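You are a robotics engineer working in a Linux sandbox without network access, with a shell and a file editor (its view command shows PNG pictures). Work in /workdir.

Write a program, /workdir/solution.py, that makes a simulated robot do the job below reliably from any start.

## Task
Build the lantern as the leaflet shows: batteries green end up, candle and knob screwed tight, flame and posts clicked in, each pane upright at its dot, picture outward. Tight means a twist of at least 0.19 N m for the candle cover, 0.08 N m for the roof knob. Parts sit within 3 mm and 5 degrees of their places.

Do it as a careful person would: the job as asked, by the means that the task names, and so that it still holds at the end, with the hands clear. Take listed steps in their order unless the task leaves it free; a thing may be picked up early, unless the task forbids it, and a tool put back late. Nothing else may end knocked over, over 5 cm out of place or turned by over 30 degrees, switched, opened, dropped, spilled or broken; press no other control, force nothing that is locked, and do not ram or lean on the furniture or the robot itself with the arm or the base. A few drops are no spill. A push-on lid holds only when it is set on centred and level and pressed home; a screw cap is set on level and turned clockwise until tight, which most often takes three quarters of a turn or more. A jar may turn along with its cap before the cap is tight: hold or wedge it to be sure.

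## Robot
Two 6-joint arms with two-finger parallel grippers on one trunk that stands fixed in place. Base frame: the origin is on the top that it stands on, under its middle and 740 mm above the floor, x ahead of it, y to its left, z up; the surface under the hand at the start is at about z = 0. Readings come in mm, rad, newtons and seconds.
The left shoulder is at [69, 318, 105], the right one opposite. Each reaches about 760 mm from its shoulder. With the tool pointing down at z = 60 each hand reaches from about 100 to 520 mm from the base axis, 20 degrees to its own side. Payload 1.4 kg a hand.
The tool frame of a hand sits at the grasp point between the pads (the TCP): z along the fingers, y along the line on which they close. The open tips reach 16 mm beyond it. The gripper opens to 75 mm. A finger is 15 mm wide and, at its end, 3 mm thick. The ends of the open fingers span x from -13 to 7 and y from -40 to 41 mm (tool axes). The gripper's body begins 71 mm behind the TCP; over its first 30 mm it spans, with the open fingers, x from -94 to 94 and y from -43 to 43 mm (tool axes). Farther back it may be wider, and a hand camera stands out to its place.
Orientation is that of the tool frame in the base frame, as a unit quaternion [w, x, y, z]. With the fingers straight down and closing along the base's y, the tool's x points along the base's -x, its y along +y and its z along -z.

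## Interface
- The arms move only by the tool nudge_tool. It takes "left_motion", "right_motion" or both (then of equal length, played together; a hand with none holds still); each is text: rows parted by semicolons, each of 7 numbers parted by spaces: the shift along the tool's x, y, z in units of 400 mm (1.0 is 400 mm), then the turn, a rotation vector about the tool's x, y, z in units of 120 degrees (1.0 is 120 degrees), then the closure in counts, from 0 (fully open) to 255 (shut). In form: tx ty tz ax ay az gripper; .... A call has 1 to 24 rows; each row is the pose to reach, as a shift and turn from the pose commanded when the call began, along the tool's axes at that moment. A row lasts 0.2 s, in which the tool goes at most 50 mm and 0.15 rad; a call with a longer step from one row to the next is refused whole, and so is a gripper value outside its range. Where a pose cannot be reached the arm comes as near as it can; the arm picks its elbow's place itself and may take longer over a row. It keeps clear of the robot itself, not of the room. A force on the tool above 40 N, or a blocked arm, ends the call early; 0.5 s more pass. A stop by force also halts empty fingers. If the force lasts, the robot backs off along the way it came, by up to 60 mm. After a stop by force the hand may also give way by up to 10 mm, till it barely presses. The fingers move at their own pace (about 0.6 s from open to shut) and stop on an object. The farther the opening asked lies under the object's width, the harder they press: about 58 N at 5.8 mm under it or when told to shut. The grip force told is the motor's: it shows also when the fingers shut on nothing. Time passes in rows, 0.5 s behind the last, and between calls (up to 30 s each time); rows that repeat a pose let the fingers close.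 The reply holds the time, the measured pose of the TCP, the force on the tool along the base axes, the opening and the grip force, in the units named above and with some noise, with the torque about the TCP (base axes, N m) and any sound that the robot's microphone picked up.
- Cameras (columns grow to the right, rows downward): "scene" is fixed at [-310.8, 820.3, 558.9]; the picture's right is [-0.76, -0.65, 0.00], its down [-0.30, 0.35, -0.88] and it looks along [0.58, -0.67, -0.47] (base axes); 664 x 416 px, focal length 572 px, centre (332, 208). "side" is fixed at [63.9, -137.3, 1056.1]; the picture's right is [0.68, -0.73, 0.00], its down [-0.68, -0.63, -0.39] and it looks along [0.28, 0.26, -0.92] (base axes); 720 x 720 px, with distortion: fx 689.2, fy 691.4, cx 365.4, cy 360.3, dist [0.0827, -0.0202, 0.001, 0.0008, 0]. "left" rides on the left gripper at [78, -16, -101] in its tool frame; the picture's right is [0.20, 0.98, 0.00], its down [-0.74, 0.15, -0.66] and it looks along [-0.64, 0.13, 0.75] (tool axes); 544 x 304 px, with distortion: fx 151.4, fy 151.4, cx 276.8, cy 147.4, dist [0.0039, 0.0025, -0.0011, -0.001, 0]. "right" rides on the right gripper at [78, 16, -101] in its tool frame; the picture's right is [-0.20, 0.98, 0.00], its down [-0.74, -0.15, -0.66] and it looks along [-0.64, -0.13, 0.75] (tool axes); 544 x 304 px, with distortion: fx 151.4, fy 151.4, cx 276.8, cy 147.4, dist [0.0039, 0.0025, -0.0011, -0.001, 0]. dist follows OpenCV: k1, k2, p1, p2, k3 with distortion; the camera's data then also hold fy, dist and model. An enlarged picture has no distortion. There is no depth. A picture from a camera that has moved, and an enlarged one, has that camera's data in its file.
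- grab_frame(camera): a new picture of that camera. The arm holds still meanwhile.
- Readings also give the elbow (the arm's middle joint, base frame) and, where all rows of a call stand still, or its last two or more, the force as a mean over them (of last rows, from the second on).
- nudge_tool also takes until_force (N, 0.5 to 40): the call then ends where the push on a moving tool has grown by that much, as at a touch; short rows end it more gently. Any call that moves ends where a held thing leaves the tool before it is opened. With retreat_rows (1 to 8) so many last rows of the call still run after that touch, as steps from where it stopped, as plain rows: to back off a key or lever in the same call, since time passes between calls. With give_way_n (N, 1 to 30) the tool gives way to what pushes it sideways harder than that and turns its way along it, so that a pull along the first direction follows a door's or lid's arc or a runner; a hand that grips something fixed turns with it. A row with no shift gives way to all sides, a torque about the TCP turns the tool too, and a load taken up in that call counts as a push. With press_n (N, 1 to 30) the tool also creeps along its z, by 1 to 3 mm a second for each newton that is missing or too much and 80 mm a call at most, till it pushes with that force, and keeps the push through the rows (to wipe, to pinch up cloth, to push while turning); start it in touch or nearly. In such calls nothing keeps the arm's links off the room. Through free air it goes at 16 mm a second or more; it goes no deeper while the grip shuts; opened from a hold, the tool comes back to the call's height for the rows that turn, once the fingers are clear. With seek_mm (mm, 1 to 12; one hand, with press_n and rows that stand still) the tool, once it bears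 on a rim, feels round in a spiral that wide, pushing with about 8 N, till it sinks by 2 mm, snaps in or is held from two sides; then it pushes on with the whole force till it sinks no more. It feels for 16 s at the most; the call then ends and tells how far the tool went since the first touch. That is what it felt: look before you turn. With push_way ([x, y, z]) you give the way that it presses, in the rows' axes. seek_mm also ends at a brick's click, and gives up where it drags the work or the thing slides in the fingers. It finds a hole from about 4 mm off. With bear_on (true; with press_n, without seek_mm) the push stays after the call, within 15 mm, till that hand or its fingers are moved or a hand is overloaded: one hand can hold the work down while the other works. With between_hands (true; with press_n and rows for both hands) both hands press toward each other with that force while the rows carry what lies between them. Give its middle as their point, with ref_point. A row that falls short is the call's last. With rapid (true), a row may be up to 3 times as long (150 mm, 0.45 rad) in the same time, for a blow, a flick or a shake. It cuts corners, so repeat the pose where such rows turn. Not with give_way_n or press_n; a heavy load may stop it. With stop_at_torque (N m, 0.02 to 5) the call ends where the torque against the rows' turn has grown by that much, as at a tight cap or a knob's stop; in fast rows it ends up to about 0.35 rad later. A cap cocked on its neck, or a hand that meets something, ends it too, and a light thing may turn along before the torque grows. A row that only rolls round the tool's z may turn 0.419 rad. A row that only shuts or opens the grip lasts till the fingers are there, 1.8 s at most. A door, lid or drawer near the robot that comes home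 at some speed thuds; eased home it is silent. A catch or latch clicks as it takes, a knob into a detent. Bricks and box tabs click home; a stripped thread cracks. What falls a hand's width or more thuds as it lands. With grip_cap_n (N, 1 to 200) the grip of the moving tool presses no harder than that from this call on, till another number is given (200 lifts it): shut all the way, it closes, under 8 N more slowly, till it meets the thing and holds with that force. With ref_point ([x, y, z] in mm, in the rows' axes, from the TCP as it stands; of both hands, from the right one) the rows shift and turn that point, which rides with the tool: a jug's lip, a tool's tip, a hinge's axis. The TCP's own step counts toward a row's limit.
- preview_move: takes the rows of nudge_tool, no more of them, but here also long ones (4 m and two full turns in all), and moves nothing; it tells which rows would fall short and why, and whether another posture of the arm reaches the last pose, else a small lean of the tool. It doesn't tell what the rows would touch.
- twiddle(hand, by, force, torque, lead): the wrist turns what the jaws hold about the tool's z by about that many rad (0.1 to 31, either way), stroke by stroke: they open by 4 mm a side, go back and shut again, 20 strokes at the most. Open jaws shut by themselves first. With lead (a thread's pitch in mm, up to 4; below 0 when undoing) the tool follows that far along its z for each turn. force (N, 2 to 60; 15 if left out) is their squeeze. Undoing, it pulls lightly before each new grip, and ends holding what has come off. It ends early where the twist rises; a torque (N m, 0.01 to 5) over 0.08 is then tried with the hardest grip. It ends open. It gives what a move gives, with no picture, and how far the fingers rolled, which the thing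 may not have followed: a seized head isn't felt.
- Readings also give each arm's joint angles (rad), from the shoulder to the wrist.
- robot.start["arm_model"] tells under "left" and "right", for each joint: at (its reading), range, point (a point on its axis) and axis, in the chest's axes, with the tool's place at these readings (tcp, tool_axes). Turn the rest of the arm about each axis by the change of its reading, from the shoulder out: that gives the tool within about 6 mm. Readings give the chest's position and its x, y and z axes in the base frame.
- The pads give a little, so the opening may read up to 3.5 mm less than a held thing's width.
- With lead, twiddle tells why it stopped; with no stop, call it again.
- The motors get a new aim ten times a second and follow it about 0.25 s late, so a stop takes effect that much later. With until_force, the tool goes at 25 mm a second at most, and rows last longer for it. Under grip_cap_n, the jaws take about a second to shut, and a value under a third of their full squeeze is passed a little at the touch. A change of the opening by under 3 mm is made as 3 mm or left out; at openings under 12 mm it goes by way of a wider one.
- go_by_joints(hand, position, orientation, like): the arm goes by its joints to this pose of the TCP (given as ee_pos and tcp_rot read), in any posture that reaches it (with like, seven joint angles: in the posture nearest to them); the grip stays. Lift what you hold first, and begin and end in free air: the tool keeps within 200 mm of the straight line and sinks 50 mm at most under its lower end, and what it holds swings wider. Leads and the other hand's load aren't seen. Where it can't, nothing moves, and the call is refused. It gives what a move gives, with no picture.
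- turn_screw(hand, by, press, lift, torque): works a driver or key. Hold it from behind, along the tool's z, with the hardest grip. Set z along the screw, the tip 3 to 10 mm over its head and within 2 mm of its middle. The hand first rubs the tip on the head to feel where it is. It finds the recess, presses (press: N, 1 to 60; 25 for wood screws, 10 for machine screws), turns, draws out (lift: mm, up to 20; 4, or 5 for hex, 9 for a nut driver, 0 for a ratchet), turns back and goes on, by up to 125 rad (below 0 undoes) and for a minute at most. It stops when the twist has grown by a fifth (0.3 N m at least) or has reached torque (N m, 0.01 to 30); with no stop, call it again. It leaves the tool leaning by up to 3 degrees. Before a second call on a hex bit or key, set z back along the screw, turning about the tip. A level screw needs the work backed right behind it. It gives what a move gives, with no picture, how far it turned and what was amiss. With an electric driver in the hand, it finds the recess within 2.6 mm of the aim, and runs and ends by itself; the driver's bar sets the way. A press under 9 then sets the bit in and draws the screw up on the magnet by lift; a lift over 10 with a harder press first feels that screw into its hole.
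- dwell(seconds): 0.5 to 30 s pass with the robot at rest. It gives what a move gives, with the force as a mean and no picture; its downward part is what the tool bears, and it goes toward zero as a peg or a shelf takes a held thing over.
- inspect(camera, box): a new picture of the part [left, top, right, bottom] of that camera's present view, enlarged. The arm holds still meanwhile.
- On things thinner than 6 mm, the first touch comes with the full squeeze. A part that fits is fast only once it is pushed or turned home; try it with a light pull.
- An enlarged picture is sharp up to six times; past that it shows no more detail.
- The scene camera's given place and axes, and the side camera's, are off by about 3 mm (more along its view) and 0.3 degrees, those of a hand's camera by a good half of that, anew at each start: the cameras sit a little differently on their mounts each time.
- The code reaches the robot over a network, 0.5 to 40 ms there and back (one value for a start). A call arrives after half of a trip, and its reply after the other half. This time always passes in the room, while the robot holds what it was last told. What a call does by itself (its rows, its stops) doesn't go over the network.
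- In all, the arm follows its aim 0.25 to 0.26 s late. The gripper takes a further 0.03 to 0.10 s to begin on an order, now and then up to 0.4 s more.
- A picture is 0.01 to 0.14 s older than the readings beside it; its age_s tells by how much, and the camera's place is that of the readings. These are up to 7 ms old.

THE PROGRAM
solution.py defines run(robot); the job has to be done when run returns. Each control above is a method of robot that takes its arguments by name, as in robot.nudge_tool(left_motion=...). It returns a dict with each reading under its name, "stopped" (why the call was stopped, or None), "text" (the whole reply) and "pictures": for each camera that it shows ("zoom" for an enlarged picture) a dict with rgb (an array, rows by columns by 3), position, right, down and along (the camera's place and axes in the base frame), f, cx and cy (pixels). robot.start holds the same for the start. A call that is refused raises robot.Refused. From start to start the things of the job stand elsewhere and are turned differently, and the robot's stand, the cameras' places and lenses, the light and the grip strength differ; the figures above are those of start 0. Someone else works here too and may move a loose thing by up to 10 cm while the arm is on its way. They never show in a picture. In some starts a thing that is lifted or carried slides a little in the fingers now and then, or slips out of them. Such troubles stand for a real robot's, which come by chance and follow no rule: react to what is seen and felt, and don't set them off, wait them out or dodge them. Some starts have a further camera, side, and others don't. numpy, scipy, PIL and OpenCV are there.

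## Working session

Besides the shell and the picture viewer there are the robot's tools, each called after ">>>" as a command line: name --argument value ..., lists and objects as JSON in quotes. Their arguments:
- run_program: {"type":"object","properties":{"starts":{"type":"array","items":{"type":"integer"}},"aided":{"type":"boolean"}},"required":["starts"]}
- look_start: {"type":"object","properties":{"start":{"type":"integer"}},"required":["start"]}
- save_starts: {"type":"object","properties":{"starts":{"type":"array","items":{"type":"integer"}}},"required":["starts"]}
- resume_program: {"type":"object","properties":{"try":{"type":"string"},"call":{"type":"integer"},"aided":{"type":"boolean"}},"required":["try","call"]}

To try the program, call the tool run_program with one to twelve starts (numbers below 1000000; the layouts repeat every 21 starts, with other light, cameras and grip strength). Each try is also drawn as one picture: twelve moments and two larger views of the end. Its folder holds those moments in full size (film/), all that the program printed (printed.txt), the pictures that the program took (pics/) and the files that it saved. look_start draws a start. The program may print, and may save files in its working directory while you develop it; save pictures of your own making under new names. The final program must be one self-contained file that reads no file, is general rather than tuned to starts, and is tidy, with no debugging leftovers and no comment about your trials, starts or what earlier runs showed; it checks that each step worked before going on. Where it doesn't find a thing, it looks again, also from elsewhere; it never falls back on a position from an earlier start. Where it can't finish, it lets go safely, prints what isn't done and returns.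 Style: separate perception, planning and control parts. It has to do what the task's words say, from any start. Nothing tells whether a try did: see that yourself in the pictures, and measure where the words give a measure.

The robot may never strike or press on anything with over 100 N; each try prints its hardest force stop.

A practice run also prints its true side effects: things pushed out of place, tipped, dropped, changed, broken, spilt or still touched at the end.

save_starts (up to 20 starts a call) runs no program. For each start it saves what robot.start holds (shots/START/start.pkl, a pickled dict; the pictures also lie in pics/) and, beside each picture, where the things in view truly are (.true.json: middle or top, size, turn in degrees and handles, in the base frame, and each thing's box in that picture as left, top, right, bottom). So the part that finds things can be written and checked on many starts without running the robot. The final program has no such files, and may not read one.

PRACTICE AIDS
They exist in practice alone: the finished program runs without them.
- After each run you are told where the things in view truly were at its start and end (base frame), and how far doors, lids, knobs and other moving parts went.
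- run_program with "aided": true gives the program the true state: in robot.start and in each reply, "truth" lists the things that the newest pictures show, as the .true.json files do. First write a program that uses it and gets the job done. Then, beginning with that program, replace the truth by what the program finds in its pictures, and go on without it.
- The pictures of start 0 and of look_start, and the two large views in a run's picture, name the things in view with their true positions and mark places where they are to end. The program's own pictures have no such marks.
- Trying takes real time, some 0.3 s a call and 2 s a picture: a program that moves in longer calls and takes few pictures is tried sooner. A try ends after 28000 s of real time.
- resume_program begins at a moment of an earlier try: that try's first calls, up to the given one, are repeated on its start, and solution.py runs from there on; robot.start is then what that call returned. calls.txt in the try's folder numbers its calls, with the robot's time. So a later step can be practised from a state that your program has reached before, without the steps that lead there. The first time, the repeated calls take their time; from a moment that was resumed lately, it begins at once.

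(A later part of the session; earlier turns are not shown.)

```bash
cd /workdir && cat src/i_plan.py
```

```text
# ============================================================================
# Planning: room to move, routes, grips and viewpoints
# ============================================================================

REST = vec(0.0, -0.75, 1.75, 1.1, 0.0, 0.0)

# Read postures of the left arm from which its camera overlooks the table; the right arm's are their mirror images.
SURVEY = np.array([(-0.4, -0.6, 1.8, 1.3, 0.3, -1.2), (-0.9, 0.1, 1.2, 1.2, 0.2, -1.7), (0.1, -0.1, 1.4, 1.3, -0.1, -1.5),
                   (0.7, 0.2, 0.7, 1.3, -0.1, -1.7), (1.4, -0.5, 2.0, 1.2, 0.8, -1.7)])


class Room:
    """The obstacles for one arm, as now believed, with the hand at some opening and perhaps carrying something."""

    FAR = 45.0

    def __init__(self, belief, hand, opening=None, load=None, ignore=(), other=None, extra=()):
        """load is (kind, pose in the tool's frame); other holds postures of the other arm (default: as it stands)."""
        self.foot = belief.foot(hand)
        self.error = belief.joint_error(hand)
        held = belief.held(hand)
        if load is None and held is not None and held not in ignore:
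            load = held.kind, held.local
        self.tool_balls = self.filled(hand, belief.opening[hand] if opening is None else opening, load)
        bodies = [(np.eye(4), solid) for solid in belief.fixtures] + list(extra)
        for thing in belief.things:
            if thing not in ignore and thing.parent not in HANDS:
                bodies += [(belief.frame(thing), solid) for solid in thing.kind.shape.solids]
        self.bodies = []
        for T, solid in bodies:
            corners = apply(T, solid.corners)
            self.bodies.append((solid.planes @ inverse(T), corners.min(0), corners.max(0)))
        mate = OTHER[hand]
        other = belief.posture(mate)[None] if other is None else np.reshape(other, (-1, 6))
        carried = belief.held(mate)
        balls = self.filled(mate, belief.opening[mate], carried and (carried.kind, carried.local))
        centres, radii = arm_balls(belief.foot(mate), other, balls)
        self.mate = centres.reshape(-1, 3), np.tile(radii, len(other))
        if len(other):
            self.mate = self.coarse(*self.mate)

    @staticmethod
    def filled(hand, opening, load):
        balls = hand_balls(hand, opening)
        if load:
            points = apply(load[1], load[0].points)
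            balls = np.vstack([np.column_stack([points, np.ones(len(points))]), balls])
        return balls

    @staticmethod
    def coarse(centres, radii):
        """Fewer, larger balls in place of the small ones."""
        small = radii < 14
        cells = np.unique(np.round(centres[small] / 24), axis=0) * 24
        return np.vstack([cells, centres[~small]]), np.concatenate([np.full(len(cells), 20.0), radii[~small]])

    def slack(self, Q):
        """How far postures stay inside the joints' ranges."""
        read = Q - self.error
        return np.nan_to_num(np.minimum(read - JOINT_LOW, JOINT_HIGH - read).min(-1), nan=-9.0)

    def clearance(self, Q, floor=1.0):
        """For a stack of postures: the least distance to anything, up to FAR; that to the table counts times floor."""
        Q = np.reshape(Q, (-1, 6))
        centres, radii = arm_balls(self.foot, Q, self.tool_balls)
        fixed = len(LINK_BALLS[0]) + 1
        points, radii = centres[:, :-fixed].reshape(-1, 3), np.tile(radii[:-fixed], len(Q))
        gaps = np.minimum(self.gaps(points, radii), (points[:, 2] - radii) * floor).reshape(len(Q), -1)
        gaps[:, 1 - len(LINK_BALLS[1]):] *= 3
        least, folded = gaps.min(1), Q[:, 2] > 1.4
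        if folded.any():
            least[folded] = np.minimum(least[folded], self.own_gap(Q[folded]))
        return least

    def own_gap(self, Q):
        """How far the hand stays from its own shoulder and upper arm, as the robot's guard reckons it from its readings."""
        centres, radii = arm_balls(self.foot, Q - self.error, self.tool_balls)
        own, tool = len(LINK_BALLS[0]) + len(LINK_BALLS[1]), len(self.tool_balls)
        gaps = np.linalg.norm(centres[:, :tool, None] - centres[:, None, -own:], axis=-1) - radii[:tool, None] - radii[-own:]
        return gaps.min((1, 2)) + 3

    def gaps(self, points, radii):
        """For each ball: the distance to the nearest body or to the other arm, up to FAR."""
        gaps, reach = np.full(len(points), self.FAR), radii + self.FAR
        top, bottom = points + reach[:, None], points - reach[:, None]
        extent = bottom.min(0), top.max(0)
        for planes, low, high in self.bodies:
            if (extent[0] < high).all() and (extent[1] > low).all():
                near = np.flatnonzero((bottom[:, 2] < high[2]) & (bottom[:, 0] < high[0]) & (top[:, 0] > low[0]))
                near = near[(bottom[near, 1] < high[1]) & (top[near, 1] > low[1])]
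                if len(near):
                    gaps[near] = np.minimum(gaps[near], (points[near] @ planes[:, :3].T + planes[:, 3]).max(1) - radii[near])
        others, sizes = self.mate
        near = ((others + sizes[:, None] > extent[0]) & (others - sizes[:, None] < extent[1])).all(1)
        if near.any():
            gaps = np.minimum(gaps, (cdist(points, others[near]) - sizes[near]).min(1) - radii - 10)
        return gaps


TRAVEL = vec(380, 380, 330, 230, 170, 110)


def travel(a, b):
    """About how far the hand goes between postures."""
    return np.linalg.norm((a - b) * TRAVEL, axis=-1)


def route(room, start, goal, margin=26.0):
    """Postures from start to goal whose straight joins keep clear; None if there are none."""
    ends = np.array([start, goal])
    floor = 0.36
    tight = room.clearance(ends, floor)

    def clear(Q):
        need = np.minimum(margin, (np.minimum(0.7 * tight, tight) - 1 + 0.16 * travel(Q[:, None], ends)).min(1))
        return room.clearance(Q, floor) >= need

    def joined(a, b):
        Q = np.linspace(a, b, int(travel(a, b) / 14) + 3)[1:-1]
        return clear(Q[len(Q) // 8::4]).all() and clear(Q).all()

    if joined(start, goal):
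        return ends
    rng = np.random.default_rng(0)
    lifts = [vec(0, -up, -bend, 0.6 * bend, 0, 0) for up in (0.12, 0.25, 0.45, 0.7) for bend in (-0.5 * up, 0, 0.7 * up)]
    nodes = [q + lift for q in (start, goal, (start + goal) / 2) for lift in lifts]
    nodes += [np.concatenate([q[:1], REST[1:4], q[4:]]) for q in ends]
    for spread in (0.0, 0.15, 0.35, 0.7):
        drawn = [nodes[k] + spread * rng.standard_normal(6) for k in rng.integers(len(nodes), size=50 if spread else 0)]
        drawn += [q + 0.4 * spread * rng.standard_normal(6) for q in ends for _ in range(12 if spread else 0)]
        Q = np.clip(nodes + drawn, JOINT_LOW + room.error + 0.03, JOINT_HIGH + room.error - 0.03)
        Q = np.vstack([ends, Q[clear(Q)]])
        cost, known = travel(Q[:, None], Q) + 40, set()
        for _ in range(260):
            distance, before = dijkstra(cost, indices=0, return_predecessors=True)
            if not np.isfinite(distance[1]):
                break
            path = [1]
            while path[0]:
                path.insert(0, before[path[0]])
            steps = [step for step in zip(path, path[1:]) if step not in known]
            if not steps:
                return Q[path]
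            if joined(*Q[list(steps[0])]):
                known.add(steps[0])
            else:
                cost[steps[0]] = cost[steps[0][::-1]] = 0
    return None


def grip_pose(point, bite, tilt):
    """The tool's pose in a part's frame; a positive tilt takes the camera's side down."""
    return shift(*point) @ turn_y(-tilt) @ DOWNWARD @ shift(*-pad_point(bite))


def lies(kind, T):
    """Whether a thing at T lies low on the table."""
    return T[2, 3] < 9 if kind is FRAME else tilt_of(T) > 0.7


def grips_of(kind, low):
    """All grips of a kind, as poses of the tool in its frame, leaving out those that its symmetry gives."""
    holds, tilts = (kind.low_holds, kind.low_tilts) if low else (kind.holds, kind.tilts)
    sides = (0, math.pi) if kind.folds == 1 else (0,)
    return np.array([turn_z(side) @ grip_pose(point, bite, tilt * DEG) for side in sides for point, bite in holds for tilt in tilts])


def grips_for(belief, thing):
    """The grips in which a thing can be carried from where it is."""
    if thing.parent in HANDS:
        return inverse(thing.local)[None]
    return grips_of(thing.kind, lies(thing.kind, belief.frame(thing)))


def likenesses(kind):
    """The turns about its z that leave a kind alike."""
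    count = kind.folds or 24
    return turns(2, np.arange(count) * 2 * math.pi / count)


def levelled(kind, T):
    """The same pose, but with a lying round thing rolled so that its y is level."""
    return along(T[:3, 2], T[:3, 3], UP) if kind.folds == 0 and tilt_of(T) > 0.7 else T


def raised(foot, tools, heights, straight=16.0):
    """Tool poses higher up; close to the arm's foot they slant away from it beyond the straight part."""
    tools, heights = np.array(tools), np.asarray(heights, float)[..., None]
    out, across = (tools[..., :3, 3] - foot[:3, 3]) * (1, 1, 0), tools[..., :3, 1]
    slant = unit(out) * np.clip((130 - np.linalg.norm(out, axis=-1, keepdims=True)) / 80, 0, 0.7)
    slant -= across * (slant * across).sum(-1, keepdims=True)
    tools[..., :3, 3] += heights * UP + np.maximum(heights - straight, 0) * slant
    return tools


RISKY = 25.0


def rate(room, tools, straight, lift=0.0, least=1.5, push=0.0):
    """The cost of working at each tool pose: the tool has to rise so far straight up, and to the lift with a lean at most.

    It also has to push down with so many newtons. A pose with a little less room than the least is RISKY: a last resort.
    """
    shape, top = np.shape(tools)[:-2], raised(room.foot, tools, np.maximum(lift, straight), straight)
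    stack = np.array([postures(room.foot, shift(0, 0, share * straight) @ tools) for share in (0, 0.5, 1)])
    slack = room.slack(stack).min(0)
    cost = np.full(len(slack), np.inf)
    able = np.flatnonzero((slack > 0.05) & (stack[:, :, 2].min(0) > 0.5))
    if len(able):
        Q, above = stack[0, able], eased_postures(room.foot, top.reshape(-1, 4, 4)[able], room.error)
        gap = np.where(room.slack(above) > 0.02, room.clearance(Q), -np.inf)
        free, pushing = gap > least - 2, Q + bends(room.foot, Q, np.reshape(tools, (-1, 4, 4))[able, :3, 3], push)
        if free.any():
            gap[free] = np.minimum(gap[free], room.clearance(above[free]))
        if free.any() and push:
            gap[free] = np.minimum(gap[free], room.own_gap(pushing[free]))
        comfort = 2 * np.maximum(1 - slack[able] / 0.25, 0) ** 2 + np.maximum(1 - room.slack(above) / 0.25, 0) ** 2
        comfort += 6 * np.maximum(-room.slack(pushing), 0)
        comfort += 0.25 * Q[:, 4] ** 2 + 0.08 * Q[:, 5] ** 2 + 1.5 * np.maximum(1.1 - Q[:, 2], 0) ** 2
        comfort += 2 * np.maximum(1 - (stack[:, able, 2].min(0) - 0.5) / 0.25, 0) ** 2
        comfort += 3 * np.maximum(1 - (gap - least) / 9, 0) ** 2 + (gap < least) * (RISKY + 8 * (least - gap.clip(-9, 9)))
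        cost[able] = np.where(gap > least - 2, comfort, np.inf)
    return cost.reshape(shape)


VIEW_POSTURES = np.random.default_rng(2).uniform((-1.9, -0.7, 0.6, -1.35, -1.25, -1.8), (1.9, 1.3, 2.7, 1.35, 1.25, 1.8), (70000, 6))


def viewpoint(eyes, hand, points, wish, room, screens=((), ()), ignore=(), margin=30.0):
    """A posture from which a hand's camera sees the points; wish(offsets of the eye) gives the cost of each place.

    screens holds further balls that block the view.
    """
    belief, lens = eyes.belief, eyes.lenses[hand]
    now = belief.posture(hand)
    Q = np.vstack([now, VIEW_POSTURES])
    mount = inverse(belief.frame(hand)) @ eyes.eye(hand)
    cameras = link_frames(room.foot, Q)[-1] @ mount
    middle = np.mean(points, axis=0)
    local = np.einsum("nji,nj->ni", cameras[:, :3, :3], middle - cameras[:, :3, 3])
    cost = wish(cameras[:, :3, 3] - middle) + travel(Q, now) / 900 + 0.8 * (1 - unit(local)[:, 2]) + 0.25
    cost[0] -= 0.45
    order = np.flatnonzero(lens.inside(lens.project(local), 35))
    order = order[np.argsort(cost[order])[:900]]
    own = [(inverse(mount) @ shift(0, side * FULL_OPENING / 2, 0), FINGER_KINDS[side].shape.solids, 9.0) for side in (-1, 1)]
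    order = order[~hidden(local[order], own + [(inverse(mount), PALM, 12.0)])]
    things = [(belief.frame(t), t.kind.shape.solids) for t in belief.things if t.parent not in HANDS and t not in ignore]
    for point in points:
        bodies = [(shift(*-point) @ T, solids, 1.0) for T, solids in things]
        balls = np.reshape(screens[0], (-1, 3)) - point, np.asarray(screens[1], float)
        cost[order] += 3.0 / len(points) * hidden(cameras[order, :3, 3] - point, bodies, balls)
    order = order[np.argsort(cost[order])]
    for at in range(0, len(order), 60):
        batch = order[at:at + 60]
        free = room.clearance(Q[batch]) >= margin
        if free.any():
            return Q[batch[free][0]]
    return None


class Seat:
    """Where a part belongs: its pose on a parent, and how it is made fast there.

    mouths are the heights over that pose at which it enters an opening, the highest first, and play is how
    well it has to be aimed at them; marks are the things that show where the seat is; twist, in N m, and
    pitch are for a thread.
    """

    def __init__(self, kind, parent, local, mouths=(0.0,), play=1.0, marks=(), clicks=False, twist=0.0, pitch=0.0, name=None):
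        self.kind, self.name, self.parent, self.local = kind, name or kind.name, parent, local
        self.mouths, self.play, self.marks = mouths, play, list(marks)
        self.clicks, self.twist, self.pitch = clicks, twist, pitch
        self.push = 33.0 if clicks else 50 * twist
        self.occupant, self.fast, self.moves = None, False, []

    def place(self, belief):
        return belief.frame(self.parent) @ self.local


def open_for(kind):
    return min(kind.width + 18, FULL_OPENING)


def release_for(kind):
    return min(kind.width + 9, FULL_OPENING)


def hover_for(kind, T, tools):
    """How far above these tool poses the fingertips are clear of a thing at T."""
    return np.maximum(apply(T, kind.points)[:, 2].max() - tools[..., 2, 3] + 30, 36)


SKEWS = (0, -15, 15, -30, 30, -42, 42, -52, 52, -60, 60, -66, 66)


def gripping(kind, T, skews=(0,)):
    """The tool's poses on a thing at T, by its likenesses and its grips; a lying round thing may also be met askew."""
    level, ways, grips = levelled(kind, T), likenesses(kind), grips_of(kind, lies(kind, T))
    if level is T:
        return T @ ways[:, None] @ grips
    hold = apply(level, kind.holds[0][0])
    return np.array([about(hold, turn_z(skew * DEG)) @ level @ way @ grips for skew in skews for way in ways[::len(ways) // 2]])


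def grasp_costs(belief, hand, thing, tools, push=0.0):
    """The cost of coming down on a thing at these tool poses, and the opening for it: an unusual one only where room is short.

    Poses like those that have been tried on it cost more.
    """
    lift, usual, trials = hover_for(thing.kind, belief.frame(thing), tools), open_for(thing.kind), []
    again = sum(2 * (np.linalg.norm((tools - T)[..., :3, :] * (1, 1, 1, 0.01), axis=(-2, -1)) < 0.35) for T in thing.tried)
    for opening in (usual, release_for(thing.kind), min(usual + 7, FULL_OPENING)):
        trials.append((rate(Room(belief, hand, opening, other=REST), tools, 16, lift, push=push) + again, opening))
        if trials[-1][0].min() < RISKY:
            break
    return min(trials, key=lambda trial: trial[0].min())


def pick_costs(belief, hand, thing, skews=(0,), push=0.0):
    """For each grip of a thing: the least cost of taking it so, and that grip as the thing now stands."""
    if thing.parent in HANDS:
        return vec(0 if thing.parent == hand else np.inf), grips_for(belief, thing)
    T = belief.frame(thing)
    tools = gripping(thing.kind, T, skews)
    cost = grasp_costs(belief, hand, thing, tools, push)[0] + 12 * np.abs(tools[..., :3, 1] @ T[:3, 2])
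    return cost.min(0), inverse(T) @ tools[cost.argmin(0), np.arange(cost.shape[1])]


def place_costs(room, seat, grips, places):
    """For places of a seat (any leading axes), likenesses and grips: the cost of seating the part."""
    turned = np.asarray(places)[..., None, None, :, :] @ likenesses(seat.kind)[:, None]
    tools, height = turned @ grips, seat.mouths[0]
    lever = tools[..., :2, 3] - tools[..., :2, :3] @ WRIST_TO_TCP - turned[..., :2, 3]
    cost = rate(room, tools, height + 7, max(height + 14, 36), push=seat.push) + 0.6 * (lever ** 2).sum(-1) / 150 ** 2
    return np.where(seat.twist * (grips[:, 2, 2] + 0.74) > 0, np.inf, cost)


def seat_costs(belief, hand, thing, seat, grips):
    """For each of these grips of a thing: the least cost of seating it so."""
    room = Room(belief, hand, release_for(thing.kind), ignore=[thing], other=REST)
    return place_costs(room, seat, grips, seat.place(belief)).min(0)


def turn_costs(belief, thing, seat):
    """For each likeness of a held thing: the cost of seating it turned so, with less to spare than a plan has."""
    room, top = Room(belief, thing.parent, release_for(thing.kind), ignore=[thing], other=REST), seat.mouths[0]
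    tools = seat.place(belief) @ likenesses(thing.kind) @ inverse(thing.local)
    return rate(room, tools, top + 2, top + 14, -3, seat.push) + 0.1 * np.abs(np.nan_to_num(postures(room.foot, tools)[:, 5]))


def plan_transfer(belief, thing, seat):
    """The best way to bring a thing to its seat in one grip: cost, hand and grip."""
    plans = []
    for hand in HANDS:
        cost, grips = pick_costs(belief, hand, thing)
        if np.isfinite(cost).any():
            cost = cost + seat_costs(belief, hand, thing, seat, grips_for(belief, thing))
        plans.append((cost.min(), hand, grips[cost.argmin()]))
    return min(plans, key=lambda plan: plan[0])


def plan_regrip(belief, thing, seat):
    """The best way to take hold of a thing in its seat: cost, hand and grip."""
    plans = [(cost.min(), hand, grips[cost.argmin()]) for hand in HANDS for cost, grips in [pick_costs(belief, hand, thing, push=seat.push)]]
    return min(plans, key=lambda plan: plan[0])


def free_spots(belief, area, radius, ignore, pitch):
    """Places on the table, inside the area's outline, with a free circle of this radius."""
    low, high = area.corners.min(0), area.corners.max(0)
    spots = np.array([(x, y, 0) for x in np.arange(low[0], high[0], pitch) for y in np.arange(low[1], high[1], pitch)])
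    spots = spots[area.distance(spots) <= 0]
    room = Room(belief, "left", ignore=ignore, other=REST)
    disc = np.vstack([ring(share * radius, z, count=int(share * radius / 2) + 1) for share in (0, 0.35, 0.7, 1) for z in (7, 22)])
    points = (spots[:, None] + disc).reshape(-1, 3)
    return spots[room.gaps(points, np.zeros(len(points))).reshape(len(spots), -1).min(1) > 8]


def on_table(kind, attitude):
    """A turned kind, raised or lowered so that it just touches the table."""
    return shift(0, 0, 0.3 - apply(attitude, kind.points)[:, 2].min()) @ attitude


def table_poses(belief, thing, area, radius):
    """Poses on the table, turned all ways, with a free circle of this radius for a thing."""
    spots = free_spots(belief, area, radius, [thing], 45)
    return np.reshape([shift(*spot) @ turns(2, np.arange(12) * math.pi / 6) for spot in spots], (-1, 4, 4))


def plan_stopover(belief, thing, seat, area):
    """The best way to set a thing down elsewhere so that a second grip seats it: cost, hand, grip and the tool's pose there.

    A thing that can stand is stood up; it may be let go of with a lean from which it rights itself.
    """
    kind, low = thing.kind, thing.kind in (FLAME, POST)
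    rest = on_table(kind, lying(kind) if low else shift())
    if low:
        attitudes, leans = [rest, rest @ turn_z(math.pi)], np.zeros(2)
    else:
        leans = vec(0, -0.3, 0.3, -0.6, 0.6) if tilt_of(belief.frame(thing)) > 0.7 else vec(0)
        attitudes = [on_table(kind, turn_y(lean * math.atan2(kind.radius, kind.middle[2]))) for lean in leans]
    places = table_poses(belief, thing, area, max(apply(rest, kind.points)[:, 0].max(), kind.radius, 25) + 10)
    rooms = {hand: Room(belief, hand, open_for(kind), ignore=[thing], other=REST) for hand in HANDS}
    if not len(places):
        return np.inf, None, None, None

    def costs(hand, tools, before):
        cost, useful = np.full(tools.shape[:-2], np.inf), np.isfinite(before)
        cost[..., useful] = rate(rooms[hand], tools[..., useful, :, :], 16, 40) + before[useful]
        return cost

    seconds, again = grips_of(kind, lies(kind, rest)), gripping(kind, rest)
    again = places[:, None, None] @ again[::1 + len(again) // 8]
    onward = np.min([costs(hand, again, seat_costs(belief, hand, thing, seat, seconds)) for hand in HANDS], (0, 2, 3))
    tools, plans = (places[:, None] @ np.array(attitudes))[:, :, None] @ grips_for(belief, thing), []
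    for hand in HANDS:
        taking, grips = pick_costs(belief, hand, thing, SKEWS)
        cost = costs(hand, tools, taking) + onward[:, None, None] + 2 * np.abs(leans)[:, None]
        best = np.unravel_index(cost.argmin(), cost.shape)
        plans.append((cost[best], hand, grips[best[2]], tools[best]))
    return min(plans, key=lambda plan: plan[0])


def plan_rest(belief, thing, attitude, grips, area):
    """The best place to rest a held thing in this attitude, with room for these other grips: cost and the tool's pose there."""
    places = table_poses(belief, thing, area, thing.kind.radius + 20) @ on_table(thing.kind, attitude)
    tools = places[:, None] @ np.array([inverse(thing.local)] + grips)
    cost = rate(Room(belief, thing.parent, release_for(thing.kind), ignore=[thing], other=REST), tools, 10, 40, least=0).max(1)
    return (cost.min(), tools[cost.argmin(), 0]) if len(places) else (np.inf, None)


def slide_path(start, goal):
    """Poses of the lantern on its way over the table: first shifted, then turned."""
    move, turn = goal[:3, 3] - start[:3, 3], wrap(yaw_of(goal) - yaw_of(start))
    shifts = [shift(*share * move) @ start for share in np.linspace(0, 1, int(norm(move) / 9) + 2)]
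    return np.array(shifts + [shifts[-1] @ turn_z(a) for a in np.linspace(0, turn, int(abs(turn) / 0.08) + 2)[1:]])


def plan_lantern(belief, base, thing, seat, area):
    """The best pose to slide the lantern to so that a thing can be seated in one grip: cost and pose."""
    kind, B = thing.kind, belief.frame(base)
    parts = [t for t in belief.things if root_of(t) is base]
    spots = free_spots(belief, area, BASE.radius + 4, parts, 15)
    spots = spots[np.argsort(np.linalg.norm(spots - B[:3, 3], axis=1))]
    spots = spots[np.unique(np.round((spots - B[:3, 3]) / 45), axis=0, return_index=True)[1]]
    goals = [standing(x, y, 0, yaw_of(B) + a * DEG) for x, y, _ in spots for a in range(-165, 181, 15)]
    goals += [shift(x, y) @ B @ turn_z(a * DEG) for x in (-40, 0, 40) for y in (-40, 0, 40) for a in (-30, -15, 0, 15, 30)]
    goals = np.array([G for G in goals if norm(G[:3, 3] - B[:3, 3]) < 170])
    effort = np.array([0.5 + d / 90 + 0.25 * a for d, a in (gap_between(B, G) for G in goals)])
    cost = np.full(len(goals), np.inf)
    for hand in HANDS:
        taking = pick_costs(belief, hand, thing)[0]
        best = np.flatnonzero(np.isfinite(taking))
        if len(best):
            room = Room(belief, hand, release_for(kind), ignore=parts + [thing], other=REST)
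            there = place_costs(room, seat, grips_for(belief, thing)[best], goals @ inverse(B) @ seat.place(belief))
            cost = np.minimum(cost, (there.min(1) + taking[best]).min(1))
    room, before, plans = Room(belief, "left", ignore=parts, other=REST), base.local, [(np.inf, None)]
    rim = np.vstack([apply(turn_z(k * math.pi / 2), [(x, 70, z) for x in range(-70, 70, 7) for z in (7, 22)]) for k in range(4)])
    for k in np.argsort(cost + effort)[:150]:
        if len(plans) > 6 or cost[k] + effort[k] >= min(plan[0] for plan in plans):
            break
        points = np.vstack([apply(T, rim) for T in slide_path(B, goals[k])])
        gaps = room.gaps(points, np.zeros(len(points))).reshape(-1, len(rim)).min(1)
        if gaps.min() >= min(9, gaps[0] - 1):
            base.local = goals[k]
            plans.append((plan_transfer(belief, thing, seat)[0] + effort[k], goals[k]))
            base.local = before
    return min(plans, key=lambda plan: plan[0])


def plan_slide(belief, base, handles, goal):
    """The grip that slides the lantern farthest toward a pose: hand, handle, grip and the lantern's poses on the way."""
    path = slide_path(belief.frame(base), goal)
    motions = path @ inverse(path[0])
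    parts = [t for t in belief.things if root_of(t) is base]
    plans = [(np.inf, None, None, None, None)]
    for hand, handle in itertools.product([hand for hand in HANDS if not belief.held(hand)], handles):
        T, opening = belief.frame(handle), open_for(handle.kind)
        tools = gripping(handle.kind, T).reshape(-1, 4, 4)
        lift = hover_for(handle.kind, T, tools)
        first = rate(Room(belief, hand, opening, other=REST), tools, 16, lift) + 2 * (1 + tools[:, 2, 2])
        room = Room(belief, hand, opening, ignore=parts, other=REST)
        for k in np.argsort(first)[:12]:
            if np.isfinite(first[k]):
                costs = rate(room, motions @ tools[k], 16, lift[k])
                count = int(np.argmin(np.append(costs < 4, False)))
                if count > 2:
                    cost = first[k] + costs[count - 1] + (count < len(path)) * (3 + 6 * (1 - count / len(path)))
                    plans.append((cost, hand, handle, inverse(T) @ tools[k], path[:count]))
    return min(plans, key=lambda plan: plan[0])[1:]
```

```bash
cd /workdir && cat src/j_control.py src/m_job.py
```

```text
# ============================================================================
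# Control: moving the arms
# ============================================================================

class Trouble(Exception):
    """A step did not go as it should."""

    mended = False


class Lost(Trouble):
    """A thing is not where it was believed to be."""

    def __init__(self, thing):
        super().__init__(f"lost sight of the {thing.kind.name}")
        self.thing = thing


class Dropped(Lost):
    """A thing has slipped out of the fingers."""


def quaternion_of(T):
    x, y, z, w = Rotation.from_matrix(T[:3, :3]).as_quat()
    return [w, x, y, z]


class Arms:
    """Sends motions, given in true poses and postures, and keeps the belief's readings up to date."""

    def __init__(self, robot, belief):
        self.robot, self.belief = robot, belief
        self.reply, self.clicks = robot.start, 0
        self.aim = {hand: belief.q[hand].copy() for hand in HANDS}
        self.sag = {hand: np.zeros(6) for hand in HANDS}
        self.closure = {hand: 0 for hand in HANDS}
        self.adrift = {hand: True for hand in HANDS}

    def _take(self, reply, approach=None):
        self.reply = reply
        self.belief.read(reply, approach)
        self.clicks += any(sound in reply["text"].partition("heard")[2] for sound in ("snap", "click"))
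        return reply

    def play(self, hand, aims, closure=None):
        """Plays rows of read postures, with more between them where they lie far apart. Tells why it stopped early, or None."""
        closure, steps = self.closure[hand] if closure is None else closure, [self.aim[hand]]
        for aim in np.clip(aims, JOINT_LOW + 0.004, JOINT_HIGH - 0.004):
            count = math.ceil(max(gap_between(*link_frames(arm_foot(hand), np.array([steps[-1], aim]))[-1]) / vec(47, 0.143)))
            steps += list(np.linspace(steps[-1], aim, count + 2 if count > 1 else 2)[1:])
        for at in range(1, len(steps), 24):
            chunk = np.array(steps[at:at + 24])
            back = inverse(tool_pose(arm_foot(hand), self.aim[hand]))
            rows = ["%.6f %.6f %.6f %.6f %.6f %.6f %d" % (*twist_of(back @ T) / np.repeat([400, 120 * DEG], 3), closure)
                    for T in link_frames(arm_foot(hand), chunk)[-1]]
            reply = self.robot.nudge_tool(**{hand + "_motion": "; ".join(rows)})
            trail = np.vstack([self.belief.q[hand], chunk])
            apart = np.abs(trail - chunk[-1]) > 0.012
            last = len(trail) - 1 - np.argmax(apart[::-1], axis=0)
            came = np.where(apart.any(0), trail[last, np.arange(6)], self.belief.q[hand])
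            self._take(reply, None if reply["stopped"] else {hand: came})
            self.closure[hand], self.aim[hand] = closure, chunk[-1]
            stopped = reply["stopped"] or ("out of reach" if "out of reach" in reply["text"] else None)
            if stopped:
                self.aim[hand], self.adrift[hand] = self.belief.q[hand].copy(), True
            self.feel_loads()
            if stopped:
                return stopped
        return None

    def feel_loads(self):
        """Makes sure that the fingers still stand on what they are believed to hold."""
        for hand in HANDS:
            held = self.belief.held(hand)
            if held and self.closure[hand] == 255 and self.belief.opening[hand] < max(held.kind.width - 7, 0.25):
                raise Dropped(held)

    def anchor(self, hand):
        """Makes the commanded pose known again, in free air, after the robot has changed it by itself."""
        if self.adrift[hand]:
            q = np.clip(self.belief.q[hand], JOINT_LOW + 0.02, JOINT_HIGH - 0.02)
            T = tool_pose(arm_foot(hand), q)
            try:
                self._take(self.robot.go_by_joints(hand=hand, position=T[:3, 3].tolist(), orientation=quaternion_of(T)))
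            except self.robot.Refused:
                pass
            self.aim[hand], self.adrift[hand] = q, False

    def paced(self, hand, path, pace=1.0):
        """Rows along straight joins of read postures, easing in and out and slowing at corners."""
        rows = []
        for a, b in zip(path, path[1:]):
            tools = link_frames(arm_foot(hand), np.linspace(a, b, 9))[-1]
            need = max(max(d / 44, turn / 0.135) for d, turn in (gap_between(A, B) for A, B in zip(tools, tools[1:]))) * 8
            need = max(need, np.abs(b - a).max() / 0.17) / pace
            speeds = np.ones(1) if need < 0.5 else np.concatenate([[0.55], np.ones(max(math.ceil(need - 0.95), 0)), [0.4]])
            rows += [a + share * (b - a) for share in np.cumsum(speeds) / speeds.sum()]
        return rows

    def follow(self, hand, path, closure=None, pace=1.0):
        """Goes from where the arm is through these true postures."""
        aims = [self.aim[hand]] + [self.belief.reading_for(hand, q) + self.sag[hand] for q in path]
        stopped = self.play(hand, self.paced(hand, aims, pace), closure)
        if stopped:
            raise Trouble(f"the {hand} arm was stopped on its way: {stopped}")

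    def go(self, hand, goal, opening=None, margin=26.0, room=None):
        """Goes round all obstacles to a true posture."""
        belief = self.belief
        if opening is None and travel(belief.posture(hand), goal) < 1:
            return
        widest = max(belief.opening[hand], opening or 0)
        for share in (1.0, 0.6, 0.3):
            path = route(room or Room(belief, hand, widest), belief.posture(hand), goal, margin * share)
            if path is not None:
                self.anchor(hand)
                return self.follow(hand, path[1:], None if opening is None else closure_for(opening), 0.5 + share / 2)
        raise Trouble(f"no free way for the {hand} arm")

    def postures_for(self, hand, tools):
        Q = eased_postures(self.belief.foot(hand), tools, self.belief.joint_error(hand))
        if np.isnan(Q).any():
            raise Trouble(f"out of the {hand} arm's reach")
        return Q

    def aims_for(self, hand, tools):
        return np.array([self.belief.reading_for(hand, q) for q in self.postures_for(hand, tools)]) + self.sag[hand]

    def line(self, hand, *goals, step=14.0, kept=0.0):
        """Moves the tool straight through true poses, by so many mm a row; each joint's command keeps up to so much of its lead."""
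        self.anchor(hand)
        tools = [self.belief.frame(hand)]
        for goal in goals:
            distance, angle = gap_between(tools[-1], goal)
            count = max(1, math.ceil(max(distance / step, angle / 0.1)))
            tools += [blend(tools[-1], goal, (k + 1) / count) for k in range(count)]
        lead = self.aim[hand] - self.belief.q[hand] - self.sag[hand]
        kept = np.clip(lead, -kept, kept)
        return self.play(hand, self.aims_for(hand, tools[1:]) + np.linspace(lead, kept, len(tools))[1:])

    def creep(self, hand, *goals, step=1.5):
        """A short, exact move from free air: the joints are taken to lag after it as they do before it."""
        return self.line(hand, *goals, step=step, kept=0.012)

    def hover(self, hand, *goals, step=14.0):
        """Moves straight through free air."""
        stopped = self.line(hand, *goals, step=step)
        if stopped == "out of reach" and gap_between(self.belief.frame(hand), goals[-1])[0] < 8:
            return
        if stopped:
            raise Trouble(f"the {hand} hand was stopped: {stopped}")
        self.learn_sag(hand)

    def learn_sag(self, hand):
        """Takes in how far the arm, at rest in free air, stays behind its command beyond what friction explains."""
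        lag = self.aim[hand] - self.belief.q[hand] - self.sag[hand]
        self.sag[hand] = np.clip(self.sag[hand] + lag - 0.8 * np.clip(lag, -0.007, 0.007), -0.04, 0.04)

    def press(self, hand, point, newtons):
        """Pushes down at a point, from where the arm is."""
        self.anchor(hand)
        lead = bends(self.belief.foot(hand), self.belief.posture(hand)[None], point, newtons)[0]
        aim = self.belief.q[hand] + self.sag[hand] + lead
        return self.play(hand, self.paced(hand, [self.aim[hand], aim], 0.25) + [aim])

    def swing(self, hand, tools, point, newtons=0.0):
        """Follows tool poses while pushing down at a point."""
        self.anchor(hand)
        foot = self.belief.foot(hand)
        return self.play(hand, self.aims_for(hand, tools) + bends(foot, self.postures_for(hand, tools), point, newtons))

    def relax(self, hand):
        """Takes the command back to where the arm is."""
        self.anchor(hand)
        self.play(hand, self.paced(hand, [self.aim[hand], self.belief.q[hand] + self.sag[hand]], 0.6))

    def set_opening(self, hand, opening):
        self.play(hand, [self.aim[hand]], closure_for(opening))


def closure_for(opening):
    return int(round(255 * (1 - np.clip(opening / FULL_OPENING, 0, 1))))


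# ============================================================================
# The job
# ============================================================================

def leaflet_steps(base):
    """The seats in the order of the leaflet's steps. A seat is made up once the earlier ones are filled."""
    for name, x in (("middle", 0), ("second", -1), ("third", 1)):
        yield Seat(BATTERY, base, shift(x * CELL_PITCH, 0, CELL_FLOOR), (14,), 0.6, [base], name=f"{name} battery")
    cover = Seat(COVER, base, shift(0, 0, BASE_TOP), (51, 14), 1.0, [base], twist=0.38, pitch=3.0)
    yield cover
    yield Seat(FLAME, cover.occupant, shift(0, 0, 55), (7,), 0.5, [cover.occupant, base], clicks=True)
    marks = [base]
    for k, (x, y) in enumerate(CORNERS):
        post = Seat(POST, base, shift(x * POST_PITCH, y * POST_PITCH, BASE_TOP), (12,), 0.9, [base], clicks=True, name=f"post {k + 1}")
        yield post
        marks.append(post.occupant)
    for k, colour in enumerate(SIDES):
        yield Seat(PANES[colour], base, turn_z(k * math.pi / 2) @ shift(0, -POST_PITCH, BASE_TOP), (110,), 1.5, marks)
    frame = Seat(FRAME, base, shift(0, 0, 134), (7,), 1.1, marks)
    yield frame
    roof = Seat(ROOF, frame.occupant, shift(0, 0, 1.5), (6.5,), 1.4, [frame.occupant] + marks)
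    yield roof
    yield Seat(KNOB, roof.occupant, shift(0, 0, 62.2), (7.5,), 0.6, [roof.occupant], twist=0.2, pitch=0.95)


class Job:
    """Works through the leaflet, one checked step after the other."""

    def __init__(self, robot):
        self.belief = Belief(robot.start)
        self.eyes, self.arms = Eyes(robot, self.belief), Arms(robot, self.belief)
        self.worker, self.scout = Worker(self.belief, self.eyes, self.arms), Scout(self.belief, self.eyes, self.arms)
        self.base, self.area, self.doing = None, None, "finding the parts"

    def build(self):
        self.prepare()
        for seat in leaflet_steps(self.base):
            self.doing = seat.name
            self.complete(seat)

    def prepare(self):
        self.scout.survey()
        finder = self.scout.finder
        self.base = finder.loose(BASE)[0]
        spots = np.array([self.belief.frame(t)[:3, 3] * (1, 1, 0) for t in self.belief.things if t.kind is not BAR])
        self.area = Solid(np.vstack([spots - 9 * UP, spots + 9 * UP]))
        trace("found", [(t.kind.name, self.belief.frame(t)[:3, 3].round().tolist(), round(finder.merit(t), 1)) for t in finder.loose()])

    def in_hand(self):
        return self.belief.held("left") or self.belief.held("right")

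    def complete(self, seat):
        """Keeps at one step until its part sits right."""
        troubles = []
        for _ in range(16):
            try:
                if troubles and not troubles[-1].mended:
                    self.mend(troubles[-1], seat)
                if seat.occupant and seat.fast and self.worker.seated(seat):
                    trace("DONE", self.doing, self.worker.offset(seat.occupant, seat))
                    seat.occupant.fixed = True
                    return self.belief.put(seat.occupant, seat.place(self.belief), spreads(0.25, 0.25, 0.004, 0.004), seat.parent)
                self.advance(seat)
            except (Trouble, self.arms.robot.Refused) as trouble:
                trace("TROUBLE", self.doing, repr(trouble))
                troubles.append(trouble if isinstance(trouble, Trouble) else Trouble(trouble))
                if len(troubles) > 7:
                    raise
        raise Trouble(f"the {seat.name} does not come to sit right")

    def supply(self, kind):
        """The parts of a kind that are still to be built in."""
        things = [t for t in self.belief.things if t.kind is kind and root_of(t) is not self.base]
        if not things:
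            raise Trouble(f"no {kind.name} is left")
        if all(root_of(t).lost for t in things):
            raise Lost(root_of(things[0]))
        return [t for t in things if not root_of(t).lost]

    def resting_place(self, thing):
        """Where a held part can be left as it hangs: cost and the tool's pose there."""
        return plan_rest(self.belief, thing, pose(self.belief.frame(thing)[:3, :3]), [], self.area)

    def options(self, seat):
        """The moves that lead toward filling an empty seat: cost, skill and its arguments."""
        belief, worker, kind, held = self.belief, self.worker, seat.kind, self.in_hand()
        if held:
            thing, cost, options = held, np.inf, []
            if kind is not FLAME and np.isfinite(seat_costs(belief, held.parent, held, seat, worker.grip[None])[0]):
                effort, tool = plan_rest(belief, held, shift(), [worker.grip], self.area)
                options.append((effort, worker.straighten, (held, tool)))
            if kind is not POST and kind not in PANES.values():
                effort, tool = self.resting_place(held)
                options.append((effort + 4, worker.set_down, (held, tool)))
        else:
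            (cost, hand, grip), thing = min(((plan_transfer(belief, t, seat), t) for t in self.supply(kind)), key=lambda plan: plan[0][0])
            options = [(cost, worker.pick, (thing, hand, grip))]
        parts = belief.family(self.base)
        handles = [t for t in parts if t.kind is POST] or [t for t in parts if t.kind is COVER]
        if cost > 2.5 and handles and not any(t.kind is FRAME for t in parts):
            effort, goal = plan_lantern(belief, self.base, thing, seat, self.area)
            options.append((effort, worker.slide, (self.base, handles, goal)))
        if cost > 4 and thing.parent is None:
            effort, *stopover = plan_stopover(belief, thing, seat, self.area)
            options.append((effort + 2, worker.shift_over, (thing, *stopover)))
        return [option for option in options if np.isfinite(option[0])]

    def advance(self, seat):
        """Makes the next move toward filling a seat."""
        worker, held = self.worker, self.in_hand()
        if held and np.isfinite(turn_costs(self.belief, held, seat)).any():
            return worker.insert(held, seat)
        if seat.occupant:
            thing, seat.fast = seat.occupant, False
            cost, hand, grip = plan_regrip(self.belief, thing, seat)
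            trace("again", seat.name, cost, worker.offset(thing, seat))
            if not np.isfinite(cost):
                raise Trouble(f"no grip on the {seat.name}")
            if worker.entered(seat):
                return worker.refit(thing, seat, hand, grip)
            worker.pick(thing, hand, grip)
            seat.occupant = None
            return None
        options = sorted(self.options(seat), key=lambda option: option[0] + 3 * seat.moves.count(option[1]))
        trace("plan", seat.name, [(o[1].__name__, round(float(o[0]), 1)) for o in options], *[(o[2][1], round(180 - tilt_of(o[2][2]) / DEG)) for o in options[:1] if o[1] in (worker.pick, worker.shift_over)])
        if not options:
            raise Trouble(f"no way to bring the {seat.name} to its seat")
        _, skill, arguments = options[0]
        seat.moves.append(skill)
        return skill(*arguments)

    def mend(self, trouble, seat):
        """Gets the hands clear after a trouble, and finds again what was lost in it."""
        belief, worker, thing = self.belief, self.worker, getattr(trouble, "thing", None)
        if isinstance(trouble, Dropped) and thing.parent in HANDS:
            aside, height = worker.offset(thing, seat)
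            if aside < 5 and height < seat.mouths[0] + 8:
                worker.leave_in(thing, seat, 0)
            else:
                self.give_up(thing, seat)
        for hand in HANDS:
            worker.withdraw(hand)
        if thing and root_of(thing).parent in HANDS:
            worker.find_in_hand(thing)
        elif thing:
            self.scout.recover(root_of(thing))
            if thing.parent is not None and not self.scout.behold(thing):
                self.give_up(thing, seat)
                self.scout.recover(thing)
        trouble.mended = True

    def give_up(self, thing, seat):
        """Takes in that a thing has fallen somewhere."""
        self.belief.put(thing, flattened(self.belief.frame(thing)), spreads(30, 0.2, 0.01, 1))
        thing.lost = True
        if seat.occupant is thing:
            seat.occupant, seat.fast = None, False

    def unload(self, hand):
        """Lays what a hand holds on a free spot of the table."""
        thing = self.belief.held(hand)
        if thing:
            cost, tool = self.resting_place(thing)
            if np.isfinite(cost):
                self.worker.set_down(thing, tool)

    def leave(self):
        """Puts down whatever is held and takes both hands clear."""
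        for hand in HANDS:
            for move in (self.worker.withdraw, self.unload, lambda h: self.arms.go(h, REST)):
                with contextlib.suppress(Trouble, self.arms.robot.Refused):
                    move(hand)


def run(robot):
    job = Job(robot)
    try:
        job.build()
    except (Trouble, robot.Refused) as trouble:
        print(f"Not done: {job.doing} and the steps after it ({trouble}).")
    else:
        print("The lantern is built.")
    job.leave()
```

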